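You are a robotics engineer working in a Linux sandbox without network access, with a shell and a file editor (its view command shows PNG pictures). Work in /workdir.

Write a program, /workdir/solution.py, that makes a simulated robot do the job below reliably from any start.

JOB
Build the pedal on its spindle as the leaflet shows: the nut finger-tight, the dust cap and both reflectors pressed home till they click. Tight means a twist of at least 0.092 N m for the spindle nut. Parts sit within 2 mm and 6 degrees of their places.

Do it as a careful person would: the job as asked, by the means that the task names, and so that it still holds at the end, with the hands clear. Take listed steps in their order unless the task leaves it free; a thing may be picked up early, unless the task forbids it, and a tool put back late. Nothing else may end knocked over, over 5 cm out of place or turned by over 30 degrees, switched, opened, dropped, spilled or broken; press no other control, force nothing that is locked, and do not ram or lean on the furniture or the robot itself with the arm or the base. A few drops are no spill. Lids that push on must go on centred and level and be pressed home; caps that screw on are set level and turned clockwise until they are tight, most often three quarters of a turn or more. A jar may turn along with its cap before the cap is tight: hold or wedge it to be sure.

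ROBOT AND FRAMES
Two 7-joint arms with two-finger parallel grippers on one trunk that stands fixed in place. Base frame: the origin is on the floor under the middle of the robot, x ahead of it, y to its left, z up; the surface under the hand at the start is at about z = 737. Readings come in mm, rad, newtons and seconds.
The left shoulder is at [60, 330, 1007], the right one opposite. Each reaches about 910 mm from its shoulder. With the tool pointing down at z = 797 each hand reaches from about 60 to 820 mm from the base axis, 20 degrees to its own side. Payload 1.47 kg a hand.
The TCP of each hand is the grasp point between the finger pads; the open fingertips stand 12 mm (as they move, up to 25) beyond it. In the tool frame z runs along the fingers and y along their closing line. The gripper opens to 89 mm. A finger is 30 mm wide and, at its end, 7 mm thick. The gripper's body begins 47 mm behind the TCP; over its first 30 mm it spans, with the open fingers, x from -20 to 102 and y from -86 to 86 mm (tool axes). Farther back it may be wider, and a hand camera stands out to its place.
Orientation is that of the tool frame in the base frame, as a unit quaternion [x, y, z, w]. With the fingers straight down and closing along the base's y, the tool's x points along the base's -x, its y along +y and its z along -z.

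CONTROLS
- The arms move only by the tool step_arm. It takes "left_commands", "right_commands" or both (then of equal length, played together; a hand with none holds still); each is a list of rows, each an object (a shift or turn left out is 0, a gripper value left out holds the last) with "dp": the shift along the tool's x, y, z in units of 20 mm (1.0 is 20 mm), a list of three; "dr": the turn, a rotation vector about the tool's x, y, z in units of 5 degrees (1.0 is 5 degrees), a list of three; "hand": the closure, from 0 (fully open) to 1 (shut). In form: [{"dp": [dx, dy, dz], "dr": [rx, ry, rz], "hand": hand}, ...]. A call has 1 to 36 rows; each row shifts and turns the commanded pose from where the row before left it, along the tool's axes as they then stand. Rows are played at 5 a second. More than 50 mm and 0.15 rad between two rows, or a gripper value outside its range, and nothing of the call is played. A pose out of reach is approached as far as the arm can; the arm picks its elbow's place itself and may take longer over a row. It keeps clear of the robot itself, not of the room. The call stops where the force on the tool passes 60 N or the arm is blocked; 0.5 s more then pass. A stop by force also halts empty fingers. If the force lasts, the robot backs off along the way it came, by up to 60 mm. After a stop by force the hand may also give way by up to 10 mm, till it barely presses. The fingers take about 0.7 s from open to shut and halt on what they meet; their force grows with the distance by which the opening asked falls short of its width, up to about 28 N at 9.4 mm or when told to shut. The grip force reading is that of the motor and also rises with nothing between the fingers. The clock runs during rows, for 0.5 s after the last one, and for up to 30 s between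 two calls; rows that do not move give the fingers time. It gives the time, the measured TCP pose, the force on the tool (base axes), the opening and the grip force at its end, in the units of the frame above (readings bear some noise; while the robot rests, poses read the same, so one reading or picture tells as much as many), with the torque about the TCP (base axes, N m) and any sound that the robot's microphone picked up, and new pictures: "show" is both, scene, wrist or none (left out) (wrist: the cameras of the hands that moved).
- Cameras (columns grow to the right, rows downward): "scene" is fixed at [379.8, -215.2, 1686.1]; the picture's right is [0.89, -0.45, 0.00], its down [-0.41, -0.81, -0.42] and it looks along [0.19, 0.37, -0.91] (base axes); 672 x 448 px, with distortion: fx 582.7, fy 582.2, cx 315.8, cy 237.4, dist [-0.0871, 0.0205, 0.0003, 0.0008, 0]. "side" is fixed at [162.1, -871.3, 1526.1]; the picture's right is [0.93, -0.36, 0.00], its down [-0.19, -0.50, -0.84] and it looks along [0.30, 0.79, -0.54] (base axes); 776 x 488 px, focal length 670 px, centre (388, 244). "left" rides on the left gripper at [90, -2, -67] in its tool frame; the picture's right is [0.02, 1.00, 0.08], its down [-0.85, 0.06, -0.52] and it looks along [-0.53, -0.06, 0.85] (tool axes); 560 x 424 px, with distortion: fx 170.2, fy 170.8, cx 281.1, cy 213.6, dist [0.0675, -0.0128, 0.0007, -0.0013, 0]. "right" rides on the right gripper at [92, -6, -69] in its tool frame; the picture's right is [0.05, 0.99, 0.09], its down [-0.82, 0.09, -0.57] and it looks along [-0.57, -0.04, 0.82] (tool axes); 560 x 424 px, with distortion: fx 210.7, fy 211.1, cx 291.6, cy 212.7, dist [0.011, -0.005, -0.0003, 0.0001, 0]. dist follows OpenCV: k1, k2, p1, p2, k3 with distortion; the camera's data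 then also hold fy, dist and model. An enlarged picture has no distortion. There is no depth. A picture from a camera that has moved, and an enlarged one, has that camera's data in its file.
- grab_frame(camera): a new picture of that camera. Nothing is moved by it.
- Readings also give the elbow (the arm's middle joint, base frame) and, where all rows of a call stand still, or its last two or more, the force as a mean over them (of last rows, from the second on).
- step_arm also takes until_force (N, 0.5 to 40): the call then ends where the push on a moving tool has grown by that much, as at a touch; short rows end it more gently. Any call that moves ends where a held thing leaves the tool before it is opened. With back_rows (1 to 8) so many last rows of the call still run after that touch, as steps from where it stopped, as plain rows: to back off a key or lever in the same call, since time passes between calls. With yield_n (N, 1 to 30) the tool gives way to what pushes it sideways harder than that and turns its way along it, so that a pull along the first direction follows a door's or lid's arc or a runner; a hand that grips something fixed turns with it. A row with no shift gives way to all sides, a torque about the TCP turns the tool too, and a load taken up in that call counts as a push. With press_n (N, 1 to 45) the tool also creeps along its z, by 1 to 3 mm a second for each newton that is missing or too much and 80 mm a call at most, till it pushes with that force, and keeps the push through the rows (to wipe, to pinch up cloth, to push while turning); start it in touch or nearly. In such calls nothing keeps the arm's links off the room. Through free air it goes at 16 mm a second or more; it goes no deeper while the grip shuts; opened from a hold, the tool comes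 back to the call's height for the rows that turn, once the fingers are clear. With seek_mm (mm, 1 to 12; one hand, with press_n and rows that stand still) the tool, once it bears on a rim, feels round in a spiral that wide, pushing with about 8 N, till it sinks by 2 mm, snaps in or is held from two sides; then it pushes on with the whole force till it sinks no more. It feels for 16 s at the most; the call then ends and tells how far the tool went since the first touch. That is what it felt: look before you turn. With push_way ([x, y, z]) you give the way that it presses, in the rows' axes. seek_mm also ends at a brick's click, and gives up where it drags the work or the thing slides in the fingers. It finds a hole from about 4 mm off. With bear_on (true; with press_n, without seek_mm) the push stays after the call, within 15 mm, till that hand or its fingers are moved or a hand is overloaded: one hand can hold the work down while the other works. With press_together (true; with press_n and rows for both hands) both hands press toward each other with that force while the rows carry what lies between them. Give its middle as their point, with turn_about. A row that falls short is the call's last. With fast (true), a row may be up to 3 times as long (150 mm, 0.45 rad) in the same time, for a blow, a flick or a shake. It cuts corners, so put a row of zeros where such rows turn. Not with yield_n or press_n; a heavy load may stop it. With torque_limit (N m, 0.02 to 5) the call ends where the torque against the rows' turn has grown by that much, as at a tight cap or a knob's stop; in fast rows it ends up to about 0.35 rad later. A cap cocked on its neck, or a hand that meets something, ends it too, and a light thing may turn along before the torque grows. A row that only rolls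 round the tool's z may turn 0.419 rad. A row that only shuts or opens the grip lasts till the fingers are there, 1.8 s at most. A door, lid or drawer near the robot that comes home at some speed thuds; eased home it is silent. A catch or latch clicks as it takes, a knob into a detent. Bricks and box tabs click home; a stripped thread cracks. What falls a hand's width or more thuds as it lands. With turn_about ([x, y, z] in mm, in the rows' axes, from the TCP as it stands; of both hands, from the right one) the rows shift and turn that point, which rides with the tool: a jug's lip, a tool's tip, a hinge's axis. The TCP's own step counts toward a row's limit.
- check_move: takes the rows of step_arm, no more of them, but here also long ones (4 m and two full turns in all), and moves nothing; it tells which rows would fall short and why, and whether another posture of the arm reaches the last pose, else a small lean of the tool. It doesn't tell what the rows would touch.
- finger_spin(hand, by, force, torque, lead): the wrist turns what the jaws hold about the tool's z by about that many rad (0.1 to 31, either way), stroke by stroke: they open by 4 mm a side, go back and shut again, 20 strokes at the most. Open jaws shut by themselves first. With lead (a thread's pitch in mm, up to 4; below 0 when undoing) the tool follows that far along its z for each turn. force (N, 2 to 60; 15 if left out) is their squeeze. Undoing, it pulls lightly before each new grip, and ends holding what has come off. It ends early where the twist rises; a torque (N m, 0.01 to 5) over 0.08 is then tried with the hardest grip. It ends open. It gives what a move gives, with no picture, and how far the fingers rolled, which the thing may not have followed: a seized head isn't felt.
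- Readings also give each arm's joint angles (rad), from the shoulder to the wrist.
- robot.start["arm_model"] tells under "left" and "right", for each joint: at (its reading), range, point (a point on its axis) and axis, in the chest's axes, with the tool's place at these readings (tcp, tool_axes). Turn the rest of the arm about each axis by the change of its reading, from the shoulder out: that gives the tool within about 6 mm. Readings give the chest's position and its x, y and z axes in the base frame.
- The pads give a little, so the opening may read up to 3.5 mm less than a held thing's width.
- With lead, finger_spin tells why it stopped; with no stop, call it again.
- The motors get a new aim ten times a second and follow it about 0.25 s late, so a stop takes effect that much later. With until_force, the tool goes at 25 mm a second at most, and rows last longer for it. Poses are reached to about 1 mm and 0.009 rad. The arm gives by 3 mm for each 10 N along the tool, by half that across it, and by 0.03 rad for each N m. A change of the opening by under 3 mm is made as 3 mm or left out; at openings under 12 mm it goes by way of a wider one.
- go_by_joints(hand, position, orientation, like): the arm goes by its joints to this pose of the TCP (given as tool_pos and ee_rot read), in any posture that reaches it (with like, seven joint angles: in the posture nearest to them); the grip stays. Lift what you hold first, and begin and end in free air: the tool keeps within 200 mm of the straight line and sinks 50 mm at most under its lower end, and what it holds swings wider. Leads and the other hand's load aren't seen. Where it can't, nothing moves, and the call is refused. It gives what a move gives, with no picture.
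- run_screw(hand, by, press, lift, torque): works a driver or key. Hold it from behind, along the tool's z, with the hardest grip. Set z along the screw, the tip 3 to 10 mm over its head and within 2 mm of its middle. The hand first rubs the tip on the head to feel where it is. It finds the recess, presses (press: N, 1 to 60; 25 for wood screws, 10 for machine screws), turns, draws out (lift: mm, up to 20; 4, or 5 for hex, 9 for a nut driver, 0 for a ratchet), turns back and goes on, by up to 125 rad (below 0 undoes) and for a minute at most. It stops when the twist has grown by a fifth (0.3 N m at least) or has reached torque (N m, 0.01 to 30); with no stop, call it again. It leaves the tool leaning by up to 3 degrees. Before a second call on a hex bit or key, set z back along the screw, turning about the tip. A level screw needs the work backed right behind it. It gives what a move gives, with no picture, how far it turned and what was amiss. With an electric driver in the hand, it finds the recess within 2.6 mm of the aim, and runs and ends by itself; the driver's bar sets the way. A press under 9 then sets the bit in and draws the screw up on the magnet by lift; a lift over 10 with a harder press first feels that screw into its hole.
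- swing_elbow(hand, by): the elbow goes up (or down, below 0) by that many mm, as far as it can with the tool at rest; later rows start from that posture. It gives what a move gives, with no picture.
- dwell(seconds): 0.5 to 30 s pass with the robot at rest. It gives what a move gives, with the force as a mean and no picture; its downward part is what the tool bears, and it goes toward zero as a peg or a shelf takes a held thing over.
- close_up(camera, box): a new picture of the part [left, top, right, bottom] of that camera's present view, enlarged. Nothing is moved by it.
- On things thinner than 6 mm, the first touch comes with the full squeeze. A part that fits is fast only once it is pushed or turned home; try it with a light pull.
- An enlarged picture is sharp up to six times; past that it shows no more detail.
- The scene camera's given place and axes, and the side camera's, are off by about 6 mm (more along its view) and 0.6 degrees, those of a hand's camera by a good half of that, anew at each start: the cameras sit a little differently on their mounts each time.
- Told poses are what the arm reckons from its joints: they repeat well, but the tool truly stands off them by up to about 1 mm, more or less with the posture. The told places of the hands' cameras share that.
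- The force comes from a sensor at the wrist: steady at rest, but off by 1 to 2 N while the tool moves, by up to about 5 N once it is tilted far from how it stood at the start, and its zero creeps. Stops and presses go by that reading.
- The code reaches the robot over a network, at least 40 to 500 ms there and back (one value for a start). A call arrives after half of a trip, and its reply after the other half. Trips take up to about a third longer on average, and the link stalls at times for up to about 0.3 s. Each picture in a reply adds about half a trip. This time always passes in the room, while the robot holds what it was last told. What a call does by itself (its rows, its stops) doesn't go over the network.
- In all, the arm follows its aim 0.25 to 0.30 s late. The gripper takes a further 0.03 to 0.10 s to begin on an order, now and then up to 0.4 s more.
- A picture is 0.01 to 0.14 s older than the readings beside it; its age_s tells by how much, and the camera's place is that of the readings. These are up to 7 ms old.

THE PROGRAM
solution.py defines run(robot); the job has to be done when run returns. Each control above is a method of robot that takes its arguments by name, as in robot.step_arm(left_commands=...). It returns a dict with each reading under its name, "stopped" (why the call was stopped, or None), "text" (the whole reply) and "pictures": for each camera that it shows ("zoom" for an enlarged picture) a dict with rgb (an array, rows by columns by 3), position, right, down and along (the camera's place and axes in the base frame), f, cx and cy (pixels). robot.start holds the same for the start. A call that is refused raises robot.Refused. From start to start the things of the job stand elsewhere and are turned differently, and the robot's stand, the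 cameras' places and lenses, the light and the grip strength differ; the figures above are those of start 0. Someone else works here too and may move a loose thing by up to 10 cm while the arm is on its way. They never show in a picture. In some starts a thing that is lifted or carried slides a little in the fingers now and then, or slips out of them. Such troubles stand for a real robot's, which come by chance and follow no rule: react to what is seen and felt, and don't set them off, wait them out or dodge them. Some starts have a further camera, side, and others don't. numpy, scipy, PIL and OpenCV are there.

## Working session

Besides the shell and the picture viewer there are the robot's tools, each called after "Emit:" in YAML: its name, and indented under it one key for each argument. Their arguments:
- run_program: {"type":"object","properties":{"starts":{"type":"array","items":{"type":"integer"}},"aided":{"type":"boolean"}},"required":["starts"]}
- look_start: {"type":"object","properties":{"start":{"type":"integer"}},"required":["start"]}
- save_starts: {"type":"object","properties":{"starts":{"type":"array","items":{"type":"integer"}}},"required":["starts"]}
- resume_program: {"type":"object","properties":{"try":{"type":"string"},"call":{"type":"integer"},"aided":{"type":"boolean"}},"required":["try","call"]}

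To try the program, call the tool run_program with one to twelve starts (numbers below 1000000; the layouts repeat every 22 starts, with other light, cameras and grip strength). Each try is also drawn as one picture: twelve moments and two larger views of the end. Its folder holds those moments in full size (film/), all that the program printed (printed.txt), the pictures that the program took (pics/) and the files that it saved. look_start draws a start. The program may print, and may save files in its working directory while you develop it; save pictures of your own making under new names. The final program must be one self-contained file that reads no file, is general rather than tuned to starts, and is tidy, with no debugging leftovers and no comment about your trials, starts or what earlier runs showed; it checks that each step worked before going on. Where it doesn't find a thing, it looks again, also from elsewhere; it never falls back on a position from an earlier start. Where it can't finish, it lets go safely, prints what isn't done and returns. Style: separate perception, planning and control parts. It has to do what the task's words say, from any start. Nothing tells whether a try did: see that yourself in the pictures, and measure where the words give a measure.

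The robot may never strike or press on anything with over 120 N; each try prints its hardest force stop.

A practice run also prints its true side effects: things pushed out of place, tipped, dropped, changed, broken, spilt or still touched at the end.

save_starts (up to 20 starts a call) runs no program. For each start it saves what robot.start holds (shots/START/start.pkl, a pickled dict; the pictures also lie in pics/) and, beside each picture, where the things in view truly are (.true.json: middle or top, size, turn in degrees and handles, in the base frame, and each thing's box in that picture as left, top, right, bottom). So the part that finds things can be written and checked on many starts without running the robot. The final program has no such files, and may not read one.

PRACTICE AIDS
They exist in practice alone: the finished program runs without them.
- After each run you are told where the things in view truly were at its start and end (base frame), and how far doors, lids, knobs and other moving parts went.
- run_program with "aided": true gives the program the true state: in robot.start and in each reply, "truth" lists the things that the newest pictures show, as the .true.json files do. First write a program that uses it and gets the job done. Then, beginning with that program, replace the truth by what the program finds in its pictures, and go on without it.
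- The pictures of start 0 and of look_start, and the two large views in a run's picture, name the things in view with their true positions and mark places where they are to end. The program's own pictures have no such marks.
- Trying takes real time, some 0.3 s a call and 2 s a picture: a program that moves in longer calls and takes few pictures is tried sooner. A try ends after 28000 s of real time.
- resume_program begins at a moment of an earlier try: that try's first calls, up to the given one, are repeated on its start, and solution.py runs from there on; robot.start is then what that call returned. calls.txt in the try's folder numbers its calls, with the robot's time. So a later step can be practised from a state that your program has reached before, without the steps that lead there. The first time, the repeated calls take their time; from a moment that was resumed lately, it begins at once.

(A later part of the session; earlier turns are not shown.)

```bash
cd /workdir && cat src/00_head.py src/10_geometry.py src/20_shapes.py src/25_kit.py
```

```text
"""Builds a bicycle pedal on its spindle with a two-armed robot.

Parts of this file, each using only those before it:
  geometry    poses and small helpers
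  shapes      measured models of the kit and of the gripper
  perception  finds and measures things in the pictures of the hand cameras
  planning    chooses hands, grips and free spots, within reach and clear of other things
  control     moves one arm: free motion, gripping, pushing by feel
  job         the leaflet's steps, each checked and repeated where needed

Units are mm, degrees and newtons. A pose is a 4 x 4 matrix in the base frame.
"""
import functools
import itertools
import re
from dataclasses import dataclass, replace

import cv2
import numpy as np
from scipy import ndimage
from scipy.spatial.transform import Rotation


# ---------------------------------------------------------------------------------------------
# Geometry
# ---------------------------------------------------------------------------------------------

UP = np.array([0.0, 0.0, 1.0])


def shift(x=0.0, y=0.0, z=0.0):
    pose = np.eye(4)
    pose[:3, 3] = x, y, z
    return pose


def turn(x=0.0, y=0.0, z=0.0):
    """The pose turned by this rotation vector."""
    pose = np.eye(4)
    pose[:3, :3] = cv2.Rodrigues(np.radians([x, y, z]).astype(float))[0]
    return pose


def nudge(values):
    """The pose given by three shifts and a rotation vector."""
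    return shift(*values[:3]) @ turn(*values[3:6])


def inverse(pose):
    return np.linalg.inv(pose)


def place(pose):
    return pose[:3, 3].copy()


def placed(pose, point):
    """The same orientation at another point."""
    pose = pose.copy()
    pose[:3, 3] = point
    return pose


def apply(pose, points):
    return np.asarray(points, float) @ pose[:3, :3].T + pose[:3, 3]


def about(point, rotation):
    """The motion that turns space about this point."""
    return shift(*point) @ rotation @ shift(*-np.asarray(point, float))


def rotation_vector(pose):
    return Rotation.from_matrix(pose[:3, :3]).as_rotvec(degrees=True)


def length(vectors):
    return np.linalg.norm(vectors, axis=-1)


def unit(vectors):
    return vectors / np.maximum(length(vectors), 1e-9)[..., None]


def dot(a, b):
    return np.sum(a * b, axis=-1)


def angle_between(a, b):
    return np.degrees(np.arctan2(length(np.cross(a, b)), dot(a, b)))


def turn_onto(a, b):
    """The shortest turn that takes direction a to direction b."""
    return turn(*unit(np.cross(a, b)) * angle_between(a, b))


def heading(vector):
    return np.degrees(np.arctan2(vector[1], vector[0]))


def wrapped(angle, period=360.0):
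    return (angle + period / 2) % period - period / 2


def tilt(pose):
    return angle_between(pose[:3, 2], UP)


def upright(pose, point):
    """The pose stood upright about one of its own points, without any growth."""
    return placed(turn(z=heading(pose[:3, 0])), apply(pose, point)) @ shift(*-np.asarray(point, float))


def grown(scale):
    return np.diag([scale, scale, scale, 1.0])


def best_of(entries):
    """The entry whose first item, its score, is the highest."""
    return max(entries, key=lambda entry: entry[0])

# ---------------------------------------------------------------------------------------------
# Shapes
# ---------------------------------------------------------------------------------------------

PEGS = np.array([(-55, -145), (-55, 145), (15, 145)], float)
SPINDLE_TIP = 133.0


class Solid:
    """An anticlockwise polygon, revolved about z or, given a span, drawn out along z."""

    def __init__(self, polygon, span=None, at=np.eye(4), rounding=0.0):
        self.polygon, self.span, self.at, self.rounding = np.array(polygon, float), span, at, rounding
        self.back = inverse(at)
        self.cell = max(0.05, np.ptp(self.polygon, axis=0).max() / 1000)
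        self.corner = self.polygon.min(0) - 4 * self.cell
        cells = np.round((self.polygon - self.corner) / self.cell).astype(np.int32)
        self.grid = np.zeros(cells.max(0)[::-1] + 4, np.uint8)
        cv2.fillPoly(self.grid, [cells], 1)

    def scaled(self, scale):
        return Solid(self.polygon * scale, self.span and tuple(np.multiply(self.span, scale)),
                     placed(self.at, place(self.at) * scale), self.rounding * scale)

    def contains(self, points):
        x, y, z = np.moveaxis(apply(self.back, points), -1, 0)
        u, v = (x, y) if self.span else (np.hypot(x, y), z)
        col = np.clip((u - self.corner[0]) / self.cell + 0.5, 0, self.grid.shape[1] - 1).astype(int)
        row = np.clip((v - self.corner[1]) / self.cell + 0.5, 0, self.grid.shape[0] - 1).astype(int)
        inside = self.grid[row, col] > 0
        return inside & (z > self.span[0]) & (z < self.span[1]) if self.span else inside

    def cloud(self, spacing):
        """Points that fill the solid."""
        low, high = self.polygon.min(0), self.polygon.max(0)
        limits = [*zip(low, high), self.span] if self.span else [(-high[0], high[0])] * 2 + [(low[1], high[1])]
        axes = [np.linspace(a + 0.1, b - 0.1, int((b - a) / spacing) + 2) for a, b in limits]
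        points = apply(self.at, np.stack(np.meshgrid(*axes), -1).reshape(-1, 3))
        return points[self.contains(points)]

    def segments(self):
        """Straight edges as (start, end, normal of one face, normal of the other, is drawn)."""
        ends = np.roll(self.polygon, -1, 0)
        normals = unit((ends - self.polygon)[:, ::-1] * [1, -1])
        for a, b, normal, before in zip(self.polygon, ends, normals, np.roll(normals, 1, 0)):
            if self.span:
                low, high = self.span
                yield [*a, low], [*b, low], [*normal, 0], -UP, True
                yield [*a, high], [*b, high], [*normal, 0], UP, True
                yield [*a, low], [*a, high], [*normal, 0], [*before, 0], normal @ before < 0.8
                continue
            step = np.pi / 24
            for phi in np.arange(48) * step:
                def spun(point, offset):
                    return point[0] * np.cos(phi + offset), point[0] * np.sin(phi + offset), point[1]
                if a[0] > 0:
                    outer = a[0] / np.cos(step / 2), a[1]
                    yield spun(outer, -step / 2), spun(outer, step / 2), spun(normal, 0), spun(before, 0), True
                if normal[0] > 0.1:
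                    yield spun(a, 0), spun(b, 0), spun(normal, -step / 2), spun(normal, step / 2), False


class Shape:
    """Solids joined into one rigid thing, with points along its edges."""

    def __init__(self, solids, spacing=2.0):
        self.solids, self.spacing = solids, spacing
        rows = []
        for solid in solids:
            own = []
            for a, b, first, second, drawn in solid.segments():
                a, b = np.array(a), np.array(b)
                count = int(np.ceil(length(b - a) / spacing))
                own += [[*a + (b - a) * (i + 0.5) / count, *b - a, *first, *second, drawn, solid.rounding]
                        for i in range(count)]
            own = np.array(own)
            own[:, :12] = (own[:, :12].reshape(-1, 4, 3) @ solid.at[:3, :3].T).reshape(-1, 12)
            own[:, :3] += place(solid.at)
            point, first, second = own[:, :3], own[:, 6:9], own[:, 9:12]
            probes = np.array([point + 0.3 * first - 0.15 * second, point + 0.3 * second - 0.15 * first])
            covered = np.zeros(len(own), bool)
            for other in solids:
                if other is not solid:
                    covered |= other.contains(probes).any(0)
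            own[solid.contains(probes).any(0), 13] = 0  # hollow edges are sharp
            rows.append(own[~covered])
        rows = np.vstack(rows)
        self.points, self.tangents = rows[:, :3], unit(rows[:, 3:6])
        self.first, self.second = rows[:, 6:9], rows[:, 9:12]
        self.drawn, self.rounding = rows[:, 12] > 0, rows[:, 13:]
        self.low, self.high = self.points.min(0), self.points.max(0)
        self.middle = (self.low + self.high) / 2
        self.radius = length(self.points - self.middle).max()

    def scaled(self, scale):
        return Shape([solid.scaled(scale) for solid in self.solids], self.spacing)

    def cloud(self):
        """Points in and on the shape, for judging clearances."""
        return np.vstack([self.points] + [solid.cloud(self.spacing) for solid in self.solids])

    def contains(self, points):
        return np.any([solid.contains(points) for solid in self.solids], axis=0)

    def hides(self, points, eye):
        """Which points this shape hides from the eye; both are given in its own frame."""
        way = unit(eye - points)
        along = dot(self.middle - points, way)
        chord = np.sqrt(np.maximum(self.radius ** 2 - length(self.middle - points) ** 2 + along ** 2, 0))
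        near, far = np.maximum(along - chord, 0.2), np.minimum(along + chord, length(eye - points))
        crossing = far > near
        steps = near[crossing, None] + (far - near)[crossing, None] * np.linspace(0, 1, 28) ** 1.7
        hidden = np.zeros(len(points), bool)
        hidden[crossing] = self.contains(points[crossing, None] + steps[..., None] * way[crossing, None]).any(1)
        return hidden

    def outline(self, eye):
        """The edges that show from the eye: points, tangents and which of them are contours."""
        front = [dot(normal, eye - self.points) > 0 for normal in (self.first, self.second)]
        contour = front[0] != front[1]
        shown = np.flatnonzero(contour | (self.drawn & front[0]))
        outward = unit(self.first + self.second)
        shown = shown[~self.hides(self.points[shown] + 0.15 * outward[shown], eye)]
        points, tangents, outward, contour = self.points[shown], self.tangents[shown], outward[shown], contour[shown]
        across = unit(np.cross(tangents, eye - points))
        across *= np.sign(dot(across, outward))[:, None]
        inset = outward / dot(outward, self.first[shown])[:, None] - np.where(contour[:, None], across, outward)
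        return points - self.rounding[shown] * inset, tangents, contour


def box(x, y, z, **options):
    """A cuboid; each extent is a pair, or a number for the same on both sides."""
    x, y, z = [(-e, e) if np.isscalar(e) else tuple(sorted(e)) for e in (x, y, z)]
    return Solid([(x[0], y[0]), (x[1], y[0]), (x[1], y[1]), (x[0], y[1])], z, **options)


def hexagon(flats):
    return [flats / np.sqrt(3) * np.array([np.cos(a), np.sin(a)]) for a in np.arange(6) * np.pi / 3]


def rounded_rectangle(half, low, high, radius):
    centres = [(half - radius, high - radius), (radius - half, high - radius),
               (radius - half, low + radius), (half - radius, low + radius)]
    return [np.add(centre, radius * np.array([np.cos(a), np.sin(a)]))
            for i, centre in enumerate(centres) for a in np.radians(90 * i + np.linspace(0, 90, 6))]


def disc(radius, low, high, **options):
    return Solid([(0, low), (radius, low), (radius, high), (0, high)], **options)


def ring_shape(outer, inner, height, bands=()):
    """A ring with broken edges; the bands are the radii where the colour of its faces changes."""
    face = [inner + 0.52, *bands, outer - 0.43]
    return Shape([Solid([(inner, 0.52), *[(r, 0) for r in face], (outer, 0.43), (outer, height - 0.43),
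                         *[(r, height) for r in face[::-1]], (inner, height - 0.52)])])


def nut_shape():
    flats = [Solid([(5.2, -3), (6.53, -3.77), (6.53, 3.77), (5.2, 3)], (0.3, 8.75), turn(z=30 + 60 * i))
             for i in range(6)]
    return Shape([Solid([(4.09, 0.5), (4.59, 0), (6.55, 0), (6.55, 9.05), (4.59, 9.05), (4.09, 8.55)])] + flats, 1.0)


def cap_shape():
    return Shape([Solid([(13.9, 0), (16.27, 0), (16.27, 15.56), (15.05, 18.64), (0, 21), (0, 17), (13.9, 17)])])


def body_shape():
    """The pedal body stands along z; its wings reach out along x, each ending in a slot."""
    solids = [Solid([(13.2, 0), (15.97, 0), (15.97, 9.04), (13.58, 9.04), (13.58, 70.15), (15.95, 70.15),
                     (15.95, 77), (13.7, 77), (13.7, 81.7), (13.1, 82.3), (11.83, 82.3), (11.33, 81.8),
                     (11.33, 75.05), (7.95, 75.05), (7.95, 9), (12.3, 9), (12.3, 1)])]
    for k in (-1, 1):
        solids += [box((9 * k, 34.2 * k), 8.9, (12.2, 21), rounding=0.9),
                   box((9 * k, 34.2 * k), 8.9, (61.15, 70.07), rounding=0.9),
                   box((34.2 * k, 39.15 * k), 11, (12.2, 70.07), rounding=0.7),
                   box((39.15 * k, 46.3 * k), 11, (12.2, 17.9), rounding=0.7)]
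        for j in (-1, 1):
            solids += [box((39.15 * k, 46.3 * k), (6.92 * j, 11 * j), (17.9, 70.07), rounding=0.7),
                       box((44.76 * k, 46.3 * k), (5.14 * j, 6.92 * j), (17.9, 68), rounding=0.3)]
    return Shape(solids)


@functools.cache
def block_shape():
    return Shape([box(50, 50, (0, 27), rounding=1.9), Solid(hexagon(15), (27, 36.8)),
                  Solid([(0, 36.8), (11, 36.8), (11, 39.5), (5.98, 39.5), (5.98, 55.1), (3.95, 102), (4, 123.9),
                         (4, 131.94), (2.95, 133), (0, 133)])])


def fitting_shapes():
    """The pegs, the stand and the holders on the board, in the block's frame."""
    pegs = [[disc(9, 0, 8, at=shift(*peg)), disc(3, 8, 14, at=shift(*peg))] for peg in PEGS]
    holders = [[box(12, 8, (0, 14), at=shift(105, y))] for y in (-105, -150)]
    return [Shape(solids) for solids in pegs + [[disc(11.5, 0, 6, at=shift(105, 115))]] + holders]


def board_shape():
    return Shape([box((-100, 160), 190, (-12, 0))])


def leaflet_shape():
    """The largest sheet: it faces along -x and leans back from its foot on the y axis."""
    return Shape([box((0, 1), 220, (0, 335), at=turn(y=35))])


def fingertip(width):
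    """How far the fingers reach beyond the TCP at this opening."""
    return np.interp(width, [0, 5, 13, 24, 32, 45, 60, 75, 89], [24.2, 24.5, 24.9, 24.9, 24.5, 23.3, 20.9, 17.1, 12.05])


@functools.cache
def finger_shape():
    """One finger, from the end of its pad's face: the pad looks along y, the tip along z."""
    flat = turn(x=90)
    return Shape([Solid(rounded_rectangle(14.56, -47.2, -1.34, 2.5), (0, 2), flat),
                  Solid(rounded_rectangle(16, -48.6, 0, 4)[:12] + [(-16, -48.6), (16, -48.6)], (2, 7), flat),
                  Solid(rounded_rectangle(8, -42, -7.3, 7)[:12] + [(-8, -42), (8, -42)], (7, 14), flat)])


def fingers(tool, width):
    """Both fingers as (shape, pose)."""
    return [(finger_shape(), tool @ turn(z=angle) @ shift(0, -width / 2, fingertip(width))) for angle in (0, 180)]


@functools.cache
def hand_shapes(width):
    """Boxes round the hand behind its fingers, in the tool frame. Its own camera sees the first five."""
    tip, half, boxes = fingertip(width), width / 2, []
    for k in (-1, 1):  # the fingers' links
        boxes += [box(14, (k * half, k * (half + 23)), (-60, tip - 40)),
                  box(12, (k * (half + 20), k * min(half + 56, 86)), (-100, tip - 58))]
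    boxes += [box((-21, 32), 62, (-110, -46.5)),  # palm
              box((-62, 45), 50, (-110, -90)),
              box((72, 112), 22, (-105, -52)),  # camera
              box((32, 72), 14, (-110, -88))]  # its bracket
    return [Shape([solid], 22.0) for solid in boxes]


@functools.cache
def hand_points(width):
    """Points that stand for the fingers, and points for the rest of the hand, in the tool frame."""
    plate = rounded_rectangle(16, -48, 0, 4)[:12] + list(itertools.product((-6, 0, 6), (0,)))
    plate += list(itertools.product(np.linspace(-16, 16, 6), np.linspace(-11, -46, 6)))
    back = [(0, -7.3)] + list(itertools.product((-7, 0, 7), np.linspace(-11, -39, 5)))
    finger = [(x, y, z) for x, z in plate for y in (0, -7)] + [(x, -14, z) for x, z in back]
    return (np.vstack([apply(pose, finger) for _, pose in fingers(np.eye(4), width)]),
            np.vstack([shape.solids[0].cloud(shape.spacing) for shape in hand_shapes(width)]))


# ---------------------------------------------------------------------------------------------
# The kit and the scene
# ---------------------------------------------------------------------------------------------

def spins(step, span=360):
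    return [turn(z=angle) for angle in np.arange(0, span, step)]


@dataclass(eq=False)
class Hold:
    """Where the pads may touch a part: on a line between two heights, closing across it at these headings."""
    heights: tuple
    width: float
    headings: tuple = (0,)
    gap: float = 4.0  # between each open finger and the part
    cost: float = 0.0


@dataclass(eq=False)
class Seat:
    """Where a part belongs. Heights are those of the part's foot above its home."""
    home: np.ndarray  # its pose in the frame of the block, or of the body
    mouth: float  # where it meets the spindle, the neck or the slot
    caught: float  # below this it stays on when let go
    release: tuple  # where the fingers are to let go, the better first
    force: float  # the hardest push that it gets
    opening: float  # of the fingers that push it
    on_body: bool = False
    clicks: bool = False


@dataclass(eq=False)
class Part:
    name: str
    paint: str
    shape: Shape
    symmetries: list  # the turns that leave it the same
    rests: list  # the ways in which it can lie, as turns
    holds: list
    seat: Seat
    pose: np.ndarray = None  # None while it is lost
    mounted: bool = False  # on its seat, though perhaps not home
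    locked: bool = False  # has clicked, or is tight

    @property
    def round(self):
        return len(self.symmetries) > 6

    @property
    def keyed(self):
        """Whether it goes onto its seat only at one heading."""
        return self.seat.on_body and not self.round

    @property
    def middle(self):
        return apply(self.pose, self.shape.middle)

    def resting(self, rotation, point):
        """Its pose when it lies this way round, with its middle over this point of the ground."""
        x, y, _ = apply(rotation, self.shape.middle)
        return shift(*point - np.array([x, y, apply(rotation, self.shape.points)[:, 2].min()])) @ rotation

    def squared(self, pose, tolerance):
        """The pose, with a lean within the tolerance put down to the error of measuring."""
        lean, level = wrapped(tilt(pose), 90), unit(np.cross(UP, pose[:3, 2]))
        if abs(lean) < tolerance:
            pose = about(apply(pose, self.shape.middle), turn(*-lean * level)) @ pose
        if self.round and 15 < tilt(pose) < 165:
            pose = pose @ turn(z=wrapped(heading(level @ pose[:3, :3]) - 90, 15))
        return pose


def kit(s):
    """The parts at scale s, in the leaflet's order."""
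    def hold(low, high, width, *more, **options):
        return Hold((low * s, high * s), width * s, *more, **options)

    def seat(home, mouth, caught, release, force, opening, across=0.0, **options):
        return Seat(shift(across * s, 0, home * s), (mouth - home) * s, (caught - home) * s,
                    tuple((height - home) * s for height in release), force, opening * s, **options)

    def lying(step, span=360, roll=0):
        return [spin @ turn(x=90) @ turn(z=roll) for spin in spins(step, span)]

    def ring(name, paint, outer, inner, height, bands, home):
        return Part(name, paint, ring_shape(outer, inner, height, bands).scaled(s), spins(15), [np.eye(4)],
                    [hold(0.4, height - 0.4, 2 * outer)], home)

    def reflector(name, across):
        ends = [np.eye(4), about((0, 0, 26.15 * s), turn(x=180))]
        return Part(name, "orange", Shape([box(2.3, 6.45, (0, 52.3), rounding=0.4)], 1.0).scaled(s),
                    [end @ spin for end in ends for spin in spins(180)],
                    spins(15, 180) + lying(10, 180, 90) + lying(10, 180),
                    [hold(42, 52, 4.6, (90,)), hold(42, 50, 12.9, cost=3)],
                    seat(17.9, 70.07, 58, (32,), 20, 0, across, on_body=True, clicks=True))

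    return [ring("seal", "black", 12.05, 6.15, 4.1, (), seat(39.5, SPINDLE_TIP, 120, (39.5, 100), 38, 13.8)),
            ring("red bearing", "red", 12.04, 6.2, 6, (8.12, 10.58),
                 seat(43.6, SPINDLE_TIP, 120, (43.6, 100), 38, 13.8)),
            Part("body", "blue", body_shape().scaled(s), spins(180),
                 spins(10, 180) + lying(10) + [spin @ turn(x=180) for spin in spins(10, 180)],
                 [hold(70.5, 77, 31.9, (0, 30, 60, 90, 120, 150)), hold(33, 49, 27.2, (83.5, 90, 96.5), 2.4, 1)],
                 seat(40.5, SPINDLE_TIP, 70, (40.5,), 30, 13.8)),
            ring("green bearing", "green", 11.05, 4.18, 7, (6.47, 9.36),
                 seat(115.6, SPINDLE_TIP, 130.5, (129,), 38, 11)),
            Part("nut", "steel", nut_shape().scaled(s), spins(60), spins(15, 60) + lying(15, 180),
                 [hold(1, 8.5, 13.06)], seat(122.9, SPINDLE_TIP, 132, (130.5,), 8, 0)),
            Part("dust cap", "black", cap_shape().scaled(s), spins(15), [np.eye(4), turn(x=180)] + lying(15),
                 [hold(3, 15.5, 32.5)], seat(77, 82.3, 80.5, (78,), 44, 0, on_body=True, clicks=True)),
            reflector("first reflector", 42), reflector("second reflector", -42)]


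class Scene:
    """Where the things on the table are, as far as known."""

    def __init__(self, block, scale):
        self.block, self.scale, self.leaflet = block, scale, None
        self.block_shape, self.board_shape = block_shape().scaled(scale), board_shape().scaled(scale)
        self.fittings = [shape.scaled(scale) for shape in fitting_shapes()]
        self.leaflet_shape = leaflet_shape()
        self.parts = kit(scale)
        self.body, self.nut = self.parts[2], self.parts[4]

    @property
    def table(self):
        return self.block[2, 3] + self.board_shape.low[2]

    def home(self, part):
        return (self.body.pose if part.seat.on_body else self.block) @ part.seat.home

    def over_board(self, point):
        return self.board_shape.contains(apply(inverse(self.block), point) * [1, 1, 0] - UP)

    def ground(self, point):
        """The point of the table, the board, the block or a peg that lies under this one."""
        local = apply(inverse(self.block), point)[:2] / self.scale
        height = 27 if abs(local).max() < 50 else 8 if length(PEGS - local).min() < 8 else 0
        return np.array([*point[:2], self.block[2, 3] + height * self.scale if self.over_board(point) else self.table])

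    def standing(self, *without):
        """The (shape, pose) of all that stands on the board or beside it."""
        return ([(shape, self.block) for shape in [self.block_shape, *self.fittings] if shape not in without]
                + [(part.shape, part.pose) for part in self.parts if part.pose is not None and part not in without])

    def things(self, *without):
        leaflet = [] if self.leaflet is None else [(self.leaflet_shape, self.leaflet)]
        return [(self.board_shape, self.block)] + leaflet + self.standing(*without)

    def move(self, motion, everything):
        """Moves the board with what is on it, or the whole scene where only the frame of measuring has changed."""
        for part in self.parts:
            if part.pose is not None and (everything or self.over_board(part.middle)):
                part.pose = motion @ part.pose
        if everything and self.leaflet is not None:
            self.leaflet = motion @ self.leaflet
        self.block = motion @ self.block
```

```bash
cd /workdir && cat src/30_vision.py
```

```text
# ---------------------------------------------------------------------------------------------
# Perception: matching shapes to pictures
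# ---------------------------------------------------------------------------------------------

class View:
    """A picture without distortion, the pose of its camera, and the (shape, pose) of each finger in it."""

    def __init__(self, picture, pose, blockers=()):
        self.rgb = picture["rgb"].astype(np.float32)
        self.size = np.array(self.rgb.shape[1::-1])
        self.focal, self.centre = picture["f"], np.array([picture["cx"], picture["cy"]]) - 0.5
        self.pose, self.blockers = pose, list(blockers)
        self.fields = {}

    @property
    def eye(self):
        return place(self.pose)

    def grain(self, points):
        """The size of a pixel at these points."""
        return np.maximum((points - self.eye) @ self.pose[:3, 2], 1.0) / self.focal

    def project(self, points):
        return ((points - self.eye) @ self.pose[:3, :2]) / self.grain(points)[..., None] + self.centre

    def cast(self, pixels, point, normal=UP):
        """Where the rays through these pixels meet a plane."""
        rays = (pixels - self.centre) / self.focal @ self.pose[:3, :2].T + self.pose[:3, 2]
        return self.eye + rays * ((point - self.eye) @ normal / (rays @ normal))[..., None]

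    def shows(self, points):
        pixels = self.project(points)
        return ((pixels > 3) & (pixels < self.size - 4)).all(-1)

    def edge_field(self, shrink):
        """Edges of the shrunk picture as complex numbers: twice their direction, and a strength up to 1."""
        if shrink not in self.fields:
            small = cv2.resize(self.rgb, None, fx=1 / shrink, fy=1 / shrink, interpolation=cv2.INTER_AREA)
            small = 22 * np.sqrt(cv2.GaussianBlur(small, (0, 0), 0.5 + 0.5 / shrink) + 10)
            slope = (cv2.Scharr(small, -1, 1, 0) + 1j * cv2.Scharr(small, -1, 0, 1)) / 32
            field = (slope ** 2).sum(-1)
            self.fields[shrink] = (field / (abs(field) + 25)).astype(np.complex64)
        return self.fields[shrink]


def sample(image, pixels):
    pixels = np.asarray(pixels, np.float32)
    return cv2.remap(image, pixels[..., 0], pixels[..., 1], cv2.INTER_LINEAR, borderMode=cv2.BORDER_REPLICATE)


def unblocked(view, points, blockers=()):
    """Which points are in the picture and not behind one of the blockers, each a (shape, pose)."""
    seen = view.shows(points)
    for shape, pose in [*view.blockers, *blockers]:
        back = inverse(pose)
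        seen[seen] = ~shape.hides(apply(back, points[seen]), apply(back, view.eye))
    return seen


class Trace:
    """The edges that a shape in a given pose should show in one view."""

    def __init__(self, view, shape, pose, blockers=()):
        points, tangents, contour = shape.outline(apply(inverse(pose), view.eye))
        points = apply(pose, points)
        seen = unblocked(view, points, blockers)
        self.view, self.points, self.tangents = view, points[seen], tangents[seen] @ pose[:3, :3].T
        foreshortening = length(np.cross(unit(self.tangents), unit(self.points - view.eye)))
        self.weights = np.where(contour[seen], 1.0, 0.5) * foreshortening

    def drawn(self, motion=np.eye(4)):
        """The moved points, their pixels and the edges' normals in the picture."""
        points = apply(motion, self.points)
        pixels = self.view.project(points)
        along = self.view.project(apply(motion, self.points + 0.1 * self.tangents)) - pixels
        return points, pixels, unit(along[:, ::-1] * [1, -1])

    def best_shift(self, shrink, reach):
        """How well the edges agree with the picture (up to 1) at the best shift within reach, in pixels."""
        if len(self.points) < 8:
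            return 0.0, np.zeros(2)
        some = np.linspace(0, len(self.points) - 1, min(len(self.points), 200)).astype(int)
        _, pixels, normals = self.drawn()
        cols, rows = ((pixels[some] + 0.5) / shrink).astype(int).T
        steps = int(np.ceil(reach / shrink))
        field = np.pad(self.view.edge_field(shrink), (steps, steps + 1))
        windows = np.lib.stride_tricks.sliding_window_view(field, (2 * steps + 1,) * 2)[rows, cols]
        expected = self.weights[some] * (normals[some] @ [1, -1j]) ** 2 / self.weights[some].sum()
        scores = np.einsum("i,ijk->jk", expected.astype(np.complex64), windows).real
        row, col = np.unravel_index(scores.argmax(), scores.shape)
        return float(scores[row, col]), (np.array([col, row]) - steps) * shrink

    def gaps(self, motion, reach):
        """For each moved point: itself, the way across its edge, the mm to the picture's edge, and a weight."""
        points, pixels, normals = self.drawn(motion)
        grain = self.view.grain(points)
        step, ticks = max(reach / np.median(grain) / 8, 0.35), np.arange(-9, 10)
        image = cv2.GaussianBlur(self.view.rgb, (0, 0), max(0.6, 0.7 * step))
        line = pixels[:, None] + step * ticks[:, None] * normals[:, None]
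        colours = sum(sample(image, line + side * normals[:, None, ::-1] * [1, -1]) for side in (-2, 0, 2)) / 3
        slope = length(colours[:, 2:] - colours[:, :-2]) / (2 * step)
        before, here, after = slope[:, :-2], slope[:, 1:-1], slope[:, 2:]
        peaks = here * ((here >= after) & (here > before))
        best = np.arange(len(points)), np.argmax(np.sqrt(peaks) * np.exp(-0.5 * (ticks[2:-2] / 6) ** 2), 1)
        between = 0.5 * (before - after)[best] / np.minimum((before - 2 * here + after)[best], -1e-6)
        gaps = (ticks[2:-2][best[1]] + np.clip(between, -0.5, 0.5)) * step * grain
        strength = (peaks[best] * max(1.0, step)) ** 2
        weights = self.weights * strength / (strength + 9) / (1 + (gaps / (2.8 * step * grain)) ** 2) ** 2
        across = normals @ self.view.pose[:3, :2].T
        across -= np.outer(dot(normals, pixels - self.view.centre) / self.view.focal, self.view.pose[:3, 2])
        return points, across, gaps, weights / (0.025 + 1.6 * grain ** 2)


def fit(traces, pivot, spread, reach):
    """The motion that lays the traces on the pictures' edges, found within about reach mm.

    The spread tells how far it may go: shifts along and turns about the pivot's axes, and growth.
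    """
    spread, values = np.append(spread, [1e-6] * (7 - len(spread))), np.zeros(7)
    traces = [trace for trace in traces if len(trace.points) >= 8]
    motion, back = np.eye(4), inverse(pivot)
    for now in np.geomspace(reach, 0.25, 7) if traces else ():
        points, across, gaps, weights = map(np.concatenate, zip(*[trace.gaps(motion, now) for trace in traces]))
        points, across = apply(back, points) - values[:3], across @ pivot[:3, :3]
        slopes = np.column_stack([across, np.radians(np.cross(points, across)), dot(points, across)]) * spread
        normal = slopes.T @ (slopes * weights[:, None]) + np.eye(7)
        values += spread * np.linalg.solve(normal, slopes.T @ (weights * gaps) - values / spread)
        motion = pivot @ nudge(values) @ grown(1 + values[6]) @ back
    return motion


def agreement(view, shape, pose, blockers=()):
    """How well the picture shows the shape in just this pose, from about 0 to 1."""
    shrink = max(1, round(0.3 / view.grain(apply(pose, shape.middle))))
    return Trace(view, shape, pose, blockers).best_shift(shrink, 0)[0]


def refine(views, shape, pose, spread, reach, blockers=(), axes=np.eye(4)):
    """The pose that fits these views best, starting from one that is nearly right."""
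    for now in (reach, min(reach, 0.6)):
        pivot = placed(axes, apply(pose, shape.middle))
        pose = fit([Trace(view, shape, pose, blockers) for view in views], pivot, spread, now) @ pose
    return pose


def match(view, shape, guesses, radius, spread, blockers=(), axes=np.eye(4), level=True):
    """Slides each guess up to radius mm, level or across the view, and refines the best: (agreement, pose)."""
    found = []
    for guess in guesses:
        middle = apply(guess, shape.middle)
        grain = view.grain(middle)
        shrink = max(1, round(np.clip(shape.radius / 32, 0.45, 5) / grain))
        score, offset = Trace(view, shape, guess, blockers).best_shift(shrink, radius / grain)
        target = view.cast(view.project(middle) + offset, middle, UP if level else unit(middle - view.eye))
        found.append((score, shift(*target - middle) @ guess, 2.2 * shrink * grain))
    poses = [refine([view], shape, pose, spread, reach, blockers, axes)
             for _, pose, reach in sorted(found, key=lambda entry: -entry[0])[:3]]
    return best_of((agreement(view, shape, pose, blockers), pose) for pose in poses)


def camera_error(sightings):
    """The motion that takes a hand camera from its told pose to its true one, in the tool frame.

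    Each sighting is a view in the tool frame and the pose of a finger that it shows.
    """
    rows, wanted = [], []
    for view, pose in sightings:
        trace = Trace(view, finger_shape(), pose)
        middle = trace.points.mean(0)
        grain = view.grain(middle)
        _, offset = trace.best_shift(max(1, round(0.8 / grain)), 11 / grain)
        seen = view.cast(view.project(middle) + offset, middle, unit(middle - view.eye))
        rows.append(np.eye(3) - np.outer(*[unit(seen - view.eye)] * 2))
        wanted.append(rows[-1] @ (seen - middle))
    motion = shift(*np.linalg.lstsq(np.vstack(rows), np.concatenate(wanted), rcond=None)[0])
    for reach in (2.0, 0.6):
        traces = [Trace(view, finger_shape(), motion @ pose) for view, pose in sightings]
        motion = fit(traces, traces[0].view.pose, [4, 4, 4, 0.2, 0.2, 0.2], reach) @ motion
    return min(agreement(view, finger_shape(), motion @ pose) for view, pose in sightings), inverse(motion)
```

```bash
cd /workdir && cat src/35_perception.py
```

```text
def crossing(views, points):
    """Where the lines of sight from the views through these points meet."""
    ways = [unit(point - view.eye) for view, point in zip(views, points)]
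    across = [np.eye(3) - np.outer(way, way) for way in ways]
    return np.linalg.solve(sum(across), sum(a @ view.eye for a, view in zip(across, views)))


def measure(views, shape, guesses, radius, spread, blockers=()):
    """Finds the shape in each of two views and fits it to both: (the poorer agreement, pose)."""
    found = [match(view, shape, guesses, radius, spread, blockers, level=False) for view in views]
    middle = crossing(views, [apply(pose, shape.middle) for _, pose in found])
    best = best_of(found)[1]
    poses = [refine(views, shape, pose, spread, 1.5, blockers)
             for pose in (shift(*middle - apply(best, shape.middle)) @ best, best)]
    return best_of((min(agreement(view, shape, pose, blockers) for view in views), pose) for pose in poses)


# ---------------------------------------------------------------------------------------------
# Perception: cameras, and finding things on the table
# ---------------------------------------------------------------------------------------------

SEEN = 0.3  # the agreement from which a shape counts as seen where it is expected
FOUND = 0.4  # the same for a search of the whole table
LOOSE = [4, 4, 4, 4, 4, 4]  # the spread of a fit to a loose part
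PAINTS = {"blue": (-1, 0, 1), "orange": (1, 0, -1), "red": (1, -1.6, 0.6), "green": (-1, 1.6, -0.6),
          "black": (-0.3, -0.4, -0.3)}  # weights of the logarithms of red, green and blue


def picture_pose(picture):
    pose = shift(*picture["position"])
    pose[:3, :3] = Rotation.from_matrix(np.transpose([picture[k] for k in ("right", "down", "along")])).as_matrix()
    return pose


class Camera:
    """A hand's camera. Its mount is its pose in the tool frame."""

    def __init__(self, robot, side, tool):
        self.robot, self.side = robot, side
        self.lens = robot.grab_frame(camera=side)["pictures"][side]
        self.told = self.mount = inverse(tool) @ picture_pose(self.lens)
        self.calibrated = False

    def shoot(self, points):
        """An enlarged picture of these points of the tool frame, and the tool's pose according to it."""
        lens, local = self.lens, apply(inverse(self.mount), points)
        flat = np.clip(local[:, :2] / np.maximum(local[:, 2:], 1.0), -1.7, 1.7)
        square = np.minimum(dot(flat, flat), 3.0)[:, None]
        k1, k2 = lens.get("dist", (0, 0))[:2]
        pixels = flat * (1 + k1 * square + k2 * square ** 2) * lens["f"] + [lens["cx"], lens["cy"]]
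        size = np.array(lens["rgb"].shape[1::-1])
        low, high = np.clip([pixels.min(0), pixels.max(0)], 0, size)
        extent = size * max(1 / 6, *(high - low) / size)
        corner = np.clip((low + high - extent) / 2, 0, size - extent)
        frame = [int(round(value)) for value in (*corner, *corner + extent)]
        picture = self.robot.close_up(camera=self.side, box=frame)["pictures"]["zoom"]
        return picture, picture_pose(picture) @ inverse(self.told)

    def sight_fingers(self, width, which):
        """Sightings of some of the two fingers, for calibrating."""
        poses = [fingers(np.eye(4), width)[k][1] for k in which]
        picture, _ = self.shoot(np.vstack([around(apply(pose, finger_shape().points), 9) for pose in poses]))
        return [(View(picture, self.told), pose) for pose in poses]

    def calibrate(self, sightings):
        score, error = camera_error(sightings)
        if score > SEEN:
            self.mount, self.calibrated = error @ self.told, True


def around(points, margin):
    """Points that enclose these with a margin."""
    return (np.reshape(points, (-1, 1, 3)) + margin * np.vstack([np.eye(3), -np.eye(3)])).reshape(-1, 3)


def paint_map(view, paint):
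    return np.log(view.rgb + 8) @ np.float32(PAINTS[paint])


def painted(view, part, pose, blockers=()):
    """Whether the red or green band that tells the three rings apart is as it should be for this part."""
    if part.paint not in ("red", "green", "black"):
        return True
    points = apply(pose, part.shape.cloud)
    points = points[unblocked(view, points, blockers)]
    if len(points) < 8:
        return False
    redness = paint_map(view, "red")
    green, red = np.percentile(sample(redness, view.project(points)[None]), [8, 92]) - np.median(redness)
    return part.paint == ("black" if max(red, -green) < 0.3 else "red" if red > -green else "green")


class Overhead:
    """A view redrawn as a map of a level plane, with the parts hidden by known things marked."""

    def __init__(self, view, low, high, height, cell):
        xs, ys = np.meshgrid(*[np.arange(a, b, cell) for a, b in zip(low, high)])
        self.view, self.cell, self.points = view, cell, np.dstack([xs, ys, np.full(xs.shape, height)])
        self.pixels = view.project(self.points)
        blur = max(0.3, 0.4 * cell / np.median(view.grain(self.points)))
        self.tones = np.log(sample(cv2.GaussianBlur(view.rgb, (0, 0), blur), self.pixels) + 8)

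    def blurred(self, image, size):
        return cv2.GaussianBlur(image, (0, 0), size / self.cell)

    def open_to_view(self, things):
        hidden = np.zeros(self.view.size[::-1], np.uint8)
        for shape, pose in [*things, *self.view.blockers]:
            pixels = np.clip(self.view.project(around(apply(pose, shape.points), 2.5)), -1e4, 1e4)
            cv2.fillConvexPoly(hidden, cv2.convexHull(pixels.astype(np.int32)), 255)
        return (sample(hidden, self.pixels) == 0) & self.view.shows(self.points)

    def contrast(self):
        """The tones against those of the ground round about."""
        ground = cv2.medianBlur(np.uint8(70 * (self.tones - 2)), 2 * int(45 / self.cell) + 1)
        return self.tones - (np.float32(ground) / 70 + 2)

    def peaks(self, scores, count, apart):
        """The highest (score, point), keeping a distance from each other."""
        scores, found = scores.copy(), []
        while len(found) < count and scores.max() > 0:
            row, col = np.unravel_index(scores.argmax(), scores.shape)
            found.append((float(scores[row, col]), self.points[row, col]))
            cv2.circle(scores, (int(col), int(row)), int(apart / self.cell), 0, -1)
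        return found

    def spots(self, part, things):
        """Places that look like the part in colour and size."""
        if part.paint == "steel":  # no colour of its own: edges in all directions
            fine = self.blurred(self.tones, 0.7)
            slope = cv2.Scharr(fine, -1, 1, 0) + 1j * cv2.Scharr(fine, -1, 0, 1)
            field = (slope ** 2).sum(-1) * self.open_to_view(things)
            total, real, imaginary = [self.blurred(np.float32(f), 3.5) for f in (abs(field), field.real, field.imag)]
            scores = np.sqrt(np.maximum(total - np.hypot(real, imaginary), 0))
        else:
            likeness = self.contrast @ np.float32(PAINTS[part.paint])
            size = 2.5 if part.paint == "orange" else min(part.shape.radius / 2.2, 10)
            scores = self.blurred(likeness * self.open_to_view(things), size)
            window = np.ones((2 * int(2.5 * size / self.cell) + 1,) * 2, np.uint8)
            scores = np.minimum(scores, cv2.morphologyEx(scores, cv2.MORPH_TOPHAT, window))
        return self.peaks(scores, 6, max(12, 0.6 * part.shape.radius))


def block_spots(overhead):
    """Places where something blue-grey is ringed by wood."""
    blueness = overhead.blurred(overhead.tones @ np.float32(PAINTS["blue"]), 6)

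    def ring(radius):
        return np.array([ndimage.shift(blueness, radius / overhead.cell * spin[:2, 0], order=0, mode="nearest")
                         for spin in spins(22.5)])
    scores = np.percentile(ring(32), 25, axis=0) - np.percentile(ring(80), 75, axis=0)
    return [point for _, point in overhead.peaks(np.float32(scores * overhead.open_to_view([])), 3, 60)]


def sight_block(view, point):
    """The view and a pose, of any size, in which the block shows near this point; None if it does not."""
    guesses = [shift(*point) @ spin @ grown(size) for spin in spins(5, 90) for size in (0.88, 0.92, 0.96, 1.0, 1.05)]
    score, pose = match(view, block_shape(), guesses, 35, [5, 5, 10, 0.3, 0.3, 5])
    return (view, pose) if score > FOUND else None


def size_block(sightings):
    """The block's pose and scale from two sightings."""
    (views, poses), shape = zip(*sightings), block_shape()
    middles = [apply(pose, 27 * UP) for pose in poses]
    ratio = length(crossing(views, middles) - views[0].eye) / length(middles[0] - views[0].eye)
    pose = refine(views, shape, about(views[0].eye, grown(ratio)) @ poses[0], [4, 4, 4, 0.6, 0.6, 2, 0.03], 2.5)
    return upright(pose, np.zeros(3)), float(length(pose[:3, 0]))


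def track_block(view, scene):
    """Brings the board's place up to date from one view, as long as the block shows in it."""
    guesses = [scene.block @ turn(z=angle) for angle in range(-40, 41, 5)]
    score, pose = match(view, scene.block_shape, guesses, 110, [5, 5, 0.01, 0.01, 0.01, 5])
    if score > SEEN:
        settle_block(scene, upright(pose, np.zeros(3)))


def settle_block(scene, pose):
    offset = place(pose) - place(scene.block)
    scene.move(shift(*offset), everything=length(offset) < 8)
    scene.move(pose @ inverse(scene.block), everything=False)


def board_side(view, block, scale):
    """The square block's pose, turned so that the board and its fittings lie as in the view."""
    shapes = [board_shape(), *fitting_shapes()[3:]]
    return best_of((sum(Trace(view, shape, block @ spin @ grown(scale)).best_shift(1, 4)[0] for shape in shapes),
                    block @ spin) for spin in spins(90))[1]


def find_leaflet(view, scene):
    """The pose of the sheet, from the step to white at its foot behind the board; None if there is none."""
    brightness = cv2.GaussianBlur(-paint_map(view, "black"), (0, 0), 1)
    depths, sides = np.arange(150, 380, 2.0), np.arange(-400, 401, 10.0)
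    grid = np.dstack([*np.meshgrid(depths, sides), np.zeros((len(sides), len(depths)))])
    found = []
    for angle in np.arange(-30, 31):
        frame = placed(scene.block, [*scene.block[:2, 3], scene.table]) @ turn(z=angle)
        points = apply(frame, grid)
        seen = view.shows(points) & ~scene.over_board(points - 10 * frame[:3, 0])
        step = ndimage.correlate1d(sample(brightness, view.project(points)), np.repeat([-1, 0, 1], [5, 1, 5]) / 5, 1)
        scores = ndimage.uniform_filter1d(np.where(seen, np.tanh(2 * step), 0.15), 41, 0, mode="constant")
        row, col = np.unravel_index(scores.argmax(), scores.shape)
        found.append((scores[row, col], frame @ shift(*grid[row, col])))
    score, pose = best_of(found)
    return pose if score > 0.25 else None


def resting_guesses(view, scene, part, point, rotations):
    """The part lying in each of these ways, so that its middle shows where this point does."""
    poses, pixel = [], view.project(point)
    for rotation in rotations:
        middle = point
        for _ in range(2):
            pose = part.resting(rotation, scene.ground(middle))
            middle = view.cast(pixel, apply(pose, part.shape.middle))
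        poses.append(part.resting(rotation, scene.ground(middle)))
    return poses


def leads(overheads, scene, part):
    """The places where the part is most likely to lie, by colour and by outline."""
    things = scene.things(*scene.fittings[:len(PEGS)] if part.round else ())[1:]
    found = []
    for overhead in overheads:
        view = overhead.view
        for strength, point in overhead.spots(part, things):
            found.append((strength, view, point))
    ranked = []
    for strength, view, point in sorted(found, key=lambda entry: -entry[0])[:10 if len(part.rests) < 30 else 4]:
        grain = view.grain(point)
        shrink = max(1, round(part.shape.radius / 32 / grain))
        outline = max(Trace(view, part.shape, guess).best_shift(shrink, 0.6 * part.shape.radius / grain)[0]
                      for guess in resting_guesses(view, scene, part, point, part.rests))
        ranked.append((outline * np.sqrt(strength), point))
    return [point for _, point in sorted(ranked, key=lambda entry: -entry[0])[:3]]


def recognise(view, scene, part, point):
    """The part's pose if it shows near this point, lying on any face or propped up; else None."""
    blockers, radius, spread = scene.standing(part), 6 + 0.6 * part.shape.radius, LOOSE
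    score, pose = match(view, part.shape, resting_guesses(view, scene, part, point, part.rests), radius, spread, blockers)
    if part.round and score < 1.5 * FOUND:
        propped = [spin @ turn(x=lean) for spin in spins(30) for lean in (20, 40, 60, 80, 120, 140, 160)]
        other = match(view, part.shape, resting_guesses(view, scene, part, point, propped), radius, spread, blockers)
        score, pose = best_of([(score, pose), (other[0] - 0.08, other[1])])
    return part.squared(pose, 12) if score > FOUND and painted(view, part, pose, blockers) else None


# ---------------------------------------------------------------------------------------------
# Perception: measuring from close by
# ---------------------------------------------------------------------------------------------

def measure_loose(views, scene, part):
    """Brings a loose part's pose up to date. Returns whether it is still where it was seen."""
    blockers, middle = scene.standing(part), part.middle
    guesses = [about(middle, turn(z=angle)) @ part.pose for angle in (0, -12, 12)[:1 if part.round else 3]]
    score, pose = measure(views, part.shape, guesses, 14, LOOSE, blockers)
    if score < SEEN or not any(painted(view, part, pose, blockers) for view in views):
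        return False
    pose = part.squared(pose, 3)
    offset = apply(pose, part.shape.middle) - middle
    if length(offset) < 8:
        scene.move(shift(*offset[:2]), everything=True)
    rise = apply(pose, part.shape.points)[:, 2].min() - scene.ground(middle + offset)[2]
    if abs(rise) < 5:
        scene.move(shift(z=rise), everything=True)
    part.pose = pose
    return True


def measure_fixture(views, scene):
    """Brings the poses of the block and of the body on it up to date. Returns whether they were seen."""
    shape, body, tip = scene.block_shape, scene.body, UP * SPINDLE_TIP * scene.scale
    score, pose = measure(views, shape, [scene.block], 14, [4, 4, 4, 0.6, 0.6, 2], scene.standing(shape))
    if score < SEEN:
        return False
    settle_block(scene, upright(pose, tip))
    if body.mounted:
        for angles in ((0,), range(0, 180, 8)):
            guesses = [body.pose @ turn(z=angle) for angle in angles]
            score, pose = measure(views, body.shape, guesses, 8, [2, 2, 4, 1, 1, 5], scene.standing(body))
            if score > FOUND:
                break
        if score < SEEN:
            return False
        motion = upright(pose, UP * 0.9 * body.shape.high[2]) @ inverse(body.pose)
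        for part in scene.parts:
            if part.mounted and (part is body or part.seat.on_body):
                part.pose = motion @ part.pose
    return True


def measure_mounted(views, scene, part):
    """Brings up to date the pose of a part that was let go on its seat. Returns whether it is still there."""
    home, blockers = scene.home(part), scene.standing(part)
    heights = np.arange(0, max(apply(inverse(home), place(part.pose))[2], 0) + 4, 4)
    turns = spins(15, 60) if part is scene.nut else [np.eye(4)]
    guesses = [home @ shift(z=height) @ spin for height in heights for spin in turns]
    score, pose = measure(views, part.shape, guesses, 3, [0.5, 0.5, 3, 3, 3, 6], blockers)
    if score < SEEN or length(apply(inverse(home), place(pose))[:2]) > 4:
        return False
    part.pose = pose
    return any(painted(view, part, pose, blockers) for view in views)


def is_home(scene, part):
    error = inverse(scene.home(part)) @ part.pose
    return abs(apply(error, part.shape.middle)[2] - part.shape.middle[2]) < 1.1 and abs(wrapped(tilt(error), 180)) < 4


def body_skew(scene):
    """How far the mounted body's wings are turned from the board's long side."""
    return wrapped(heading(scene.body.pose[:3, 0]) - heading(scene.block[:3, 1]), 180)


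def measure_held(view, tool, part, expected, slack):
    """The held part's pose in the tool frame, or None. Slack is how far it may have slid up or down."""
    pivot = UP * (fingertip(10) - 6)
    sideways = turn(z=heading(tool[:3, 1]) - 90)
    for angles, radius in (((0,), 2), (range(-48, 49, 8), 12)):
        guesses = [tool @ about(pivot, turn(y=angle)) @ expected for angle in angles]
        score, pose = match(view, part.shape, guesses, radius, [0.7, 0.5, slack, 0.5, 2, 0.5], axes=sideways)
        if score > FOUND:
            break
    return inverse(tool) @ pose if score > SEEN else None
```

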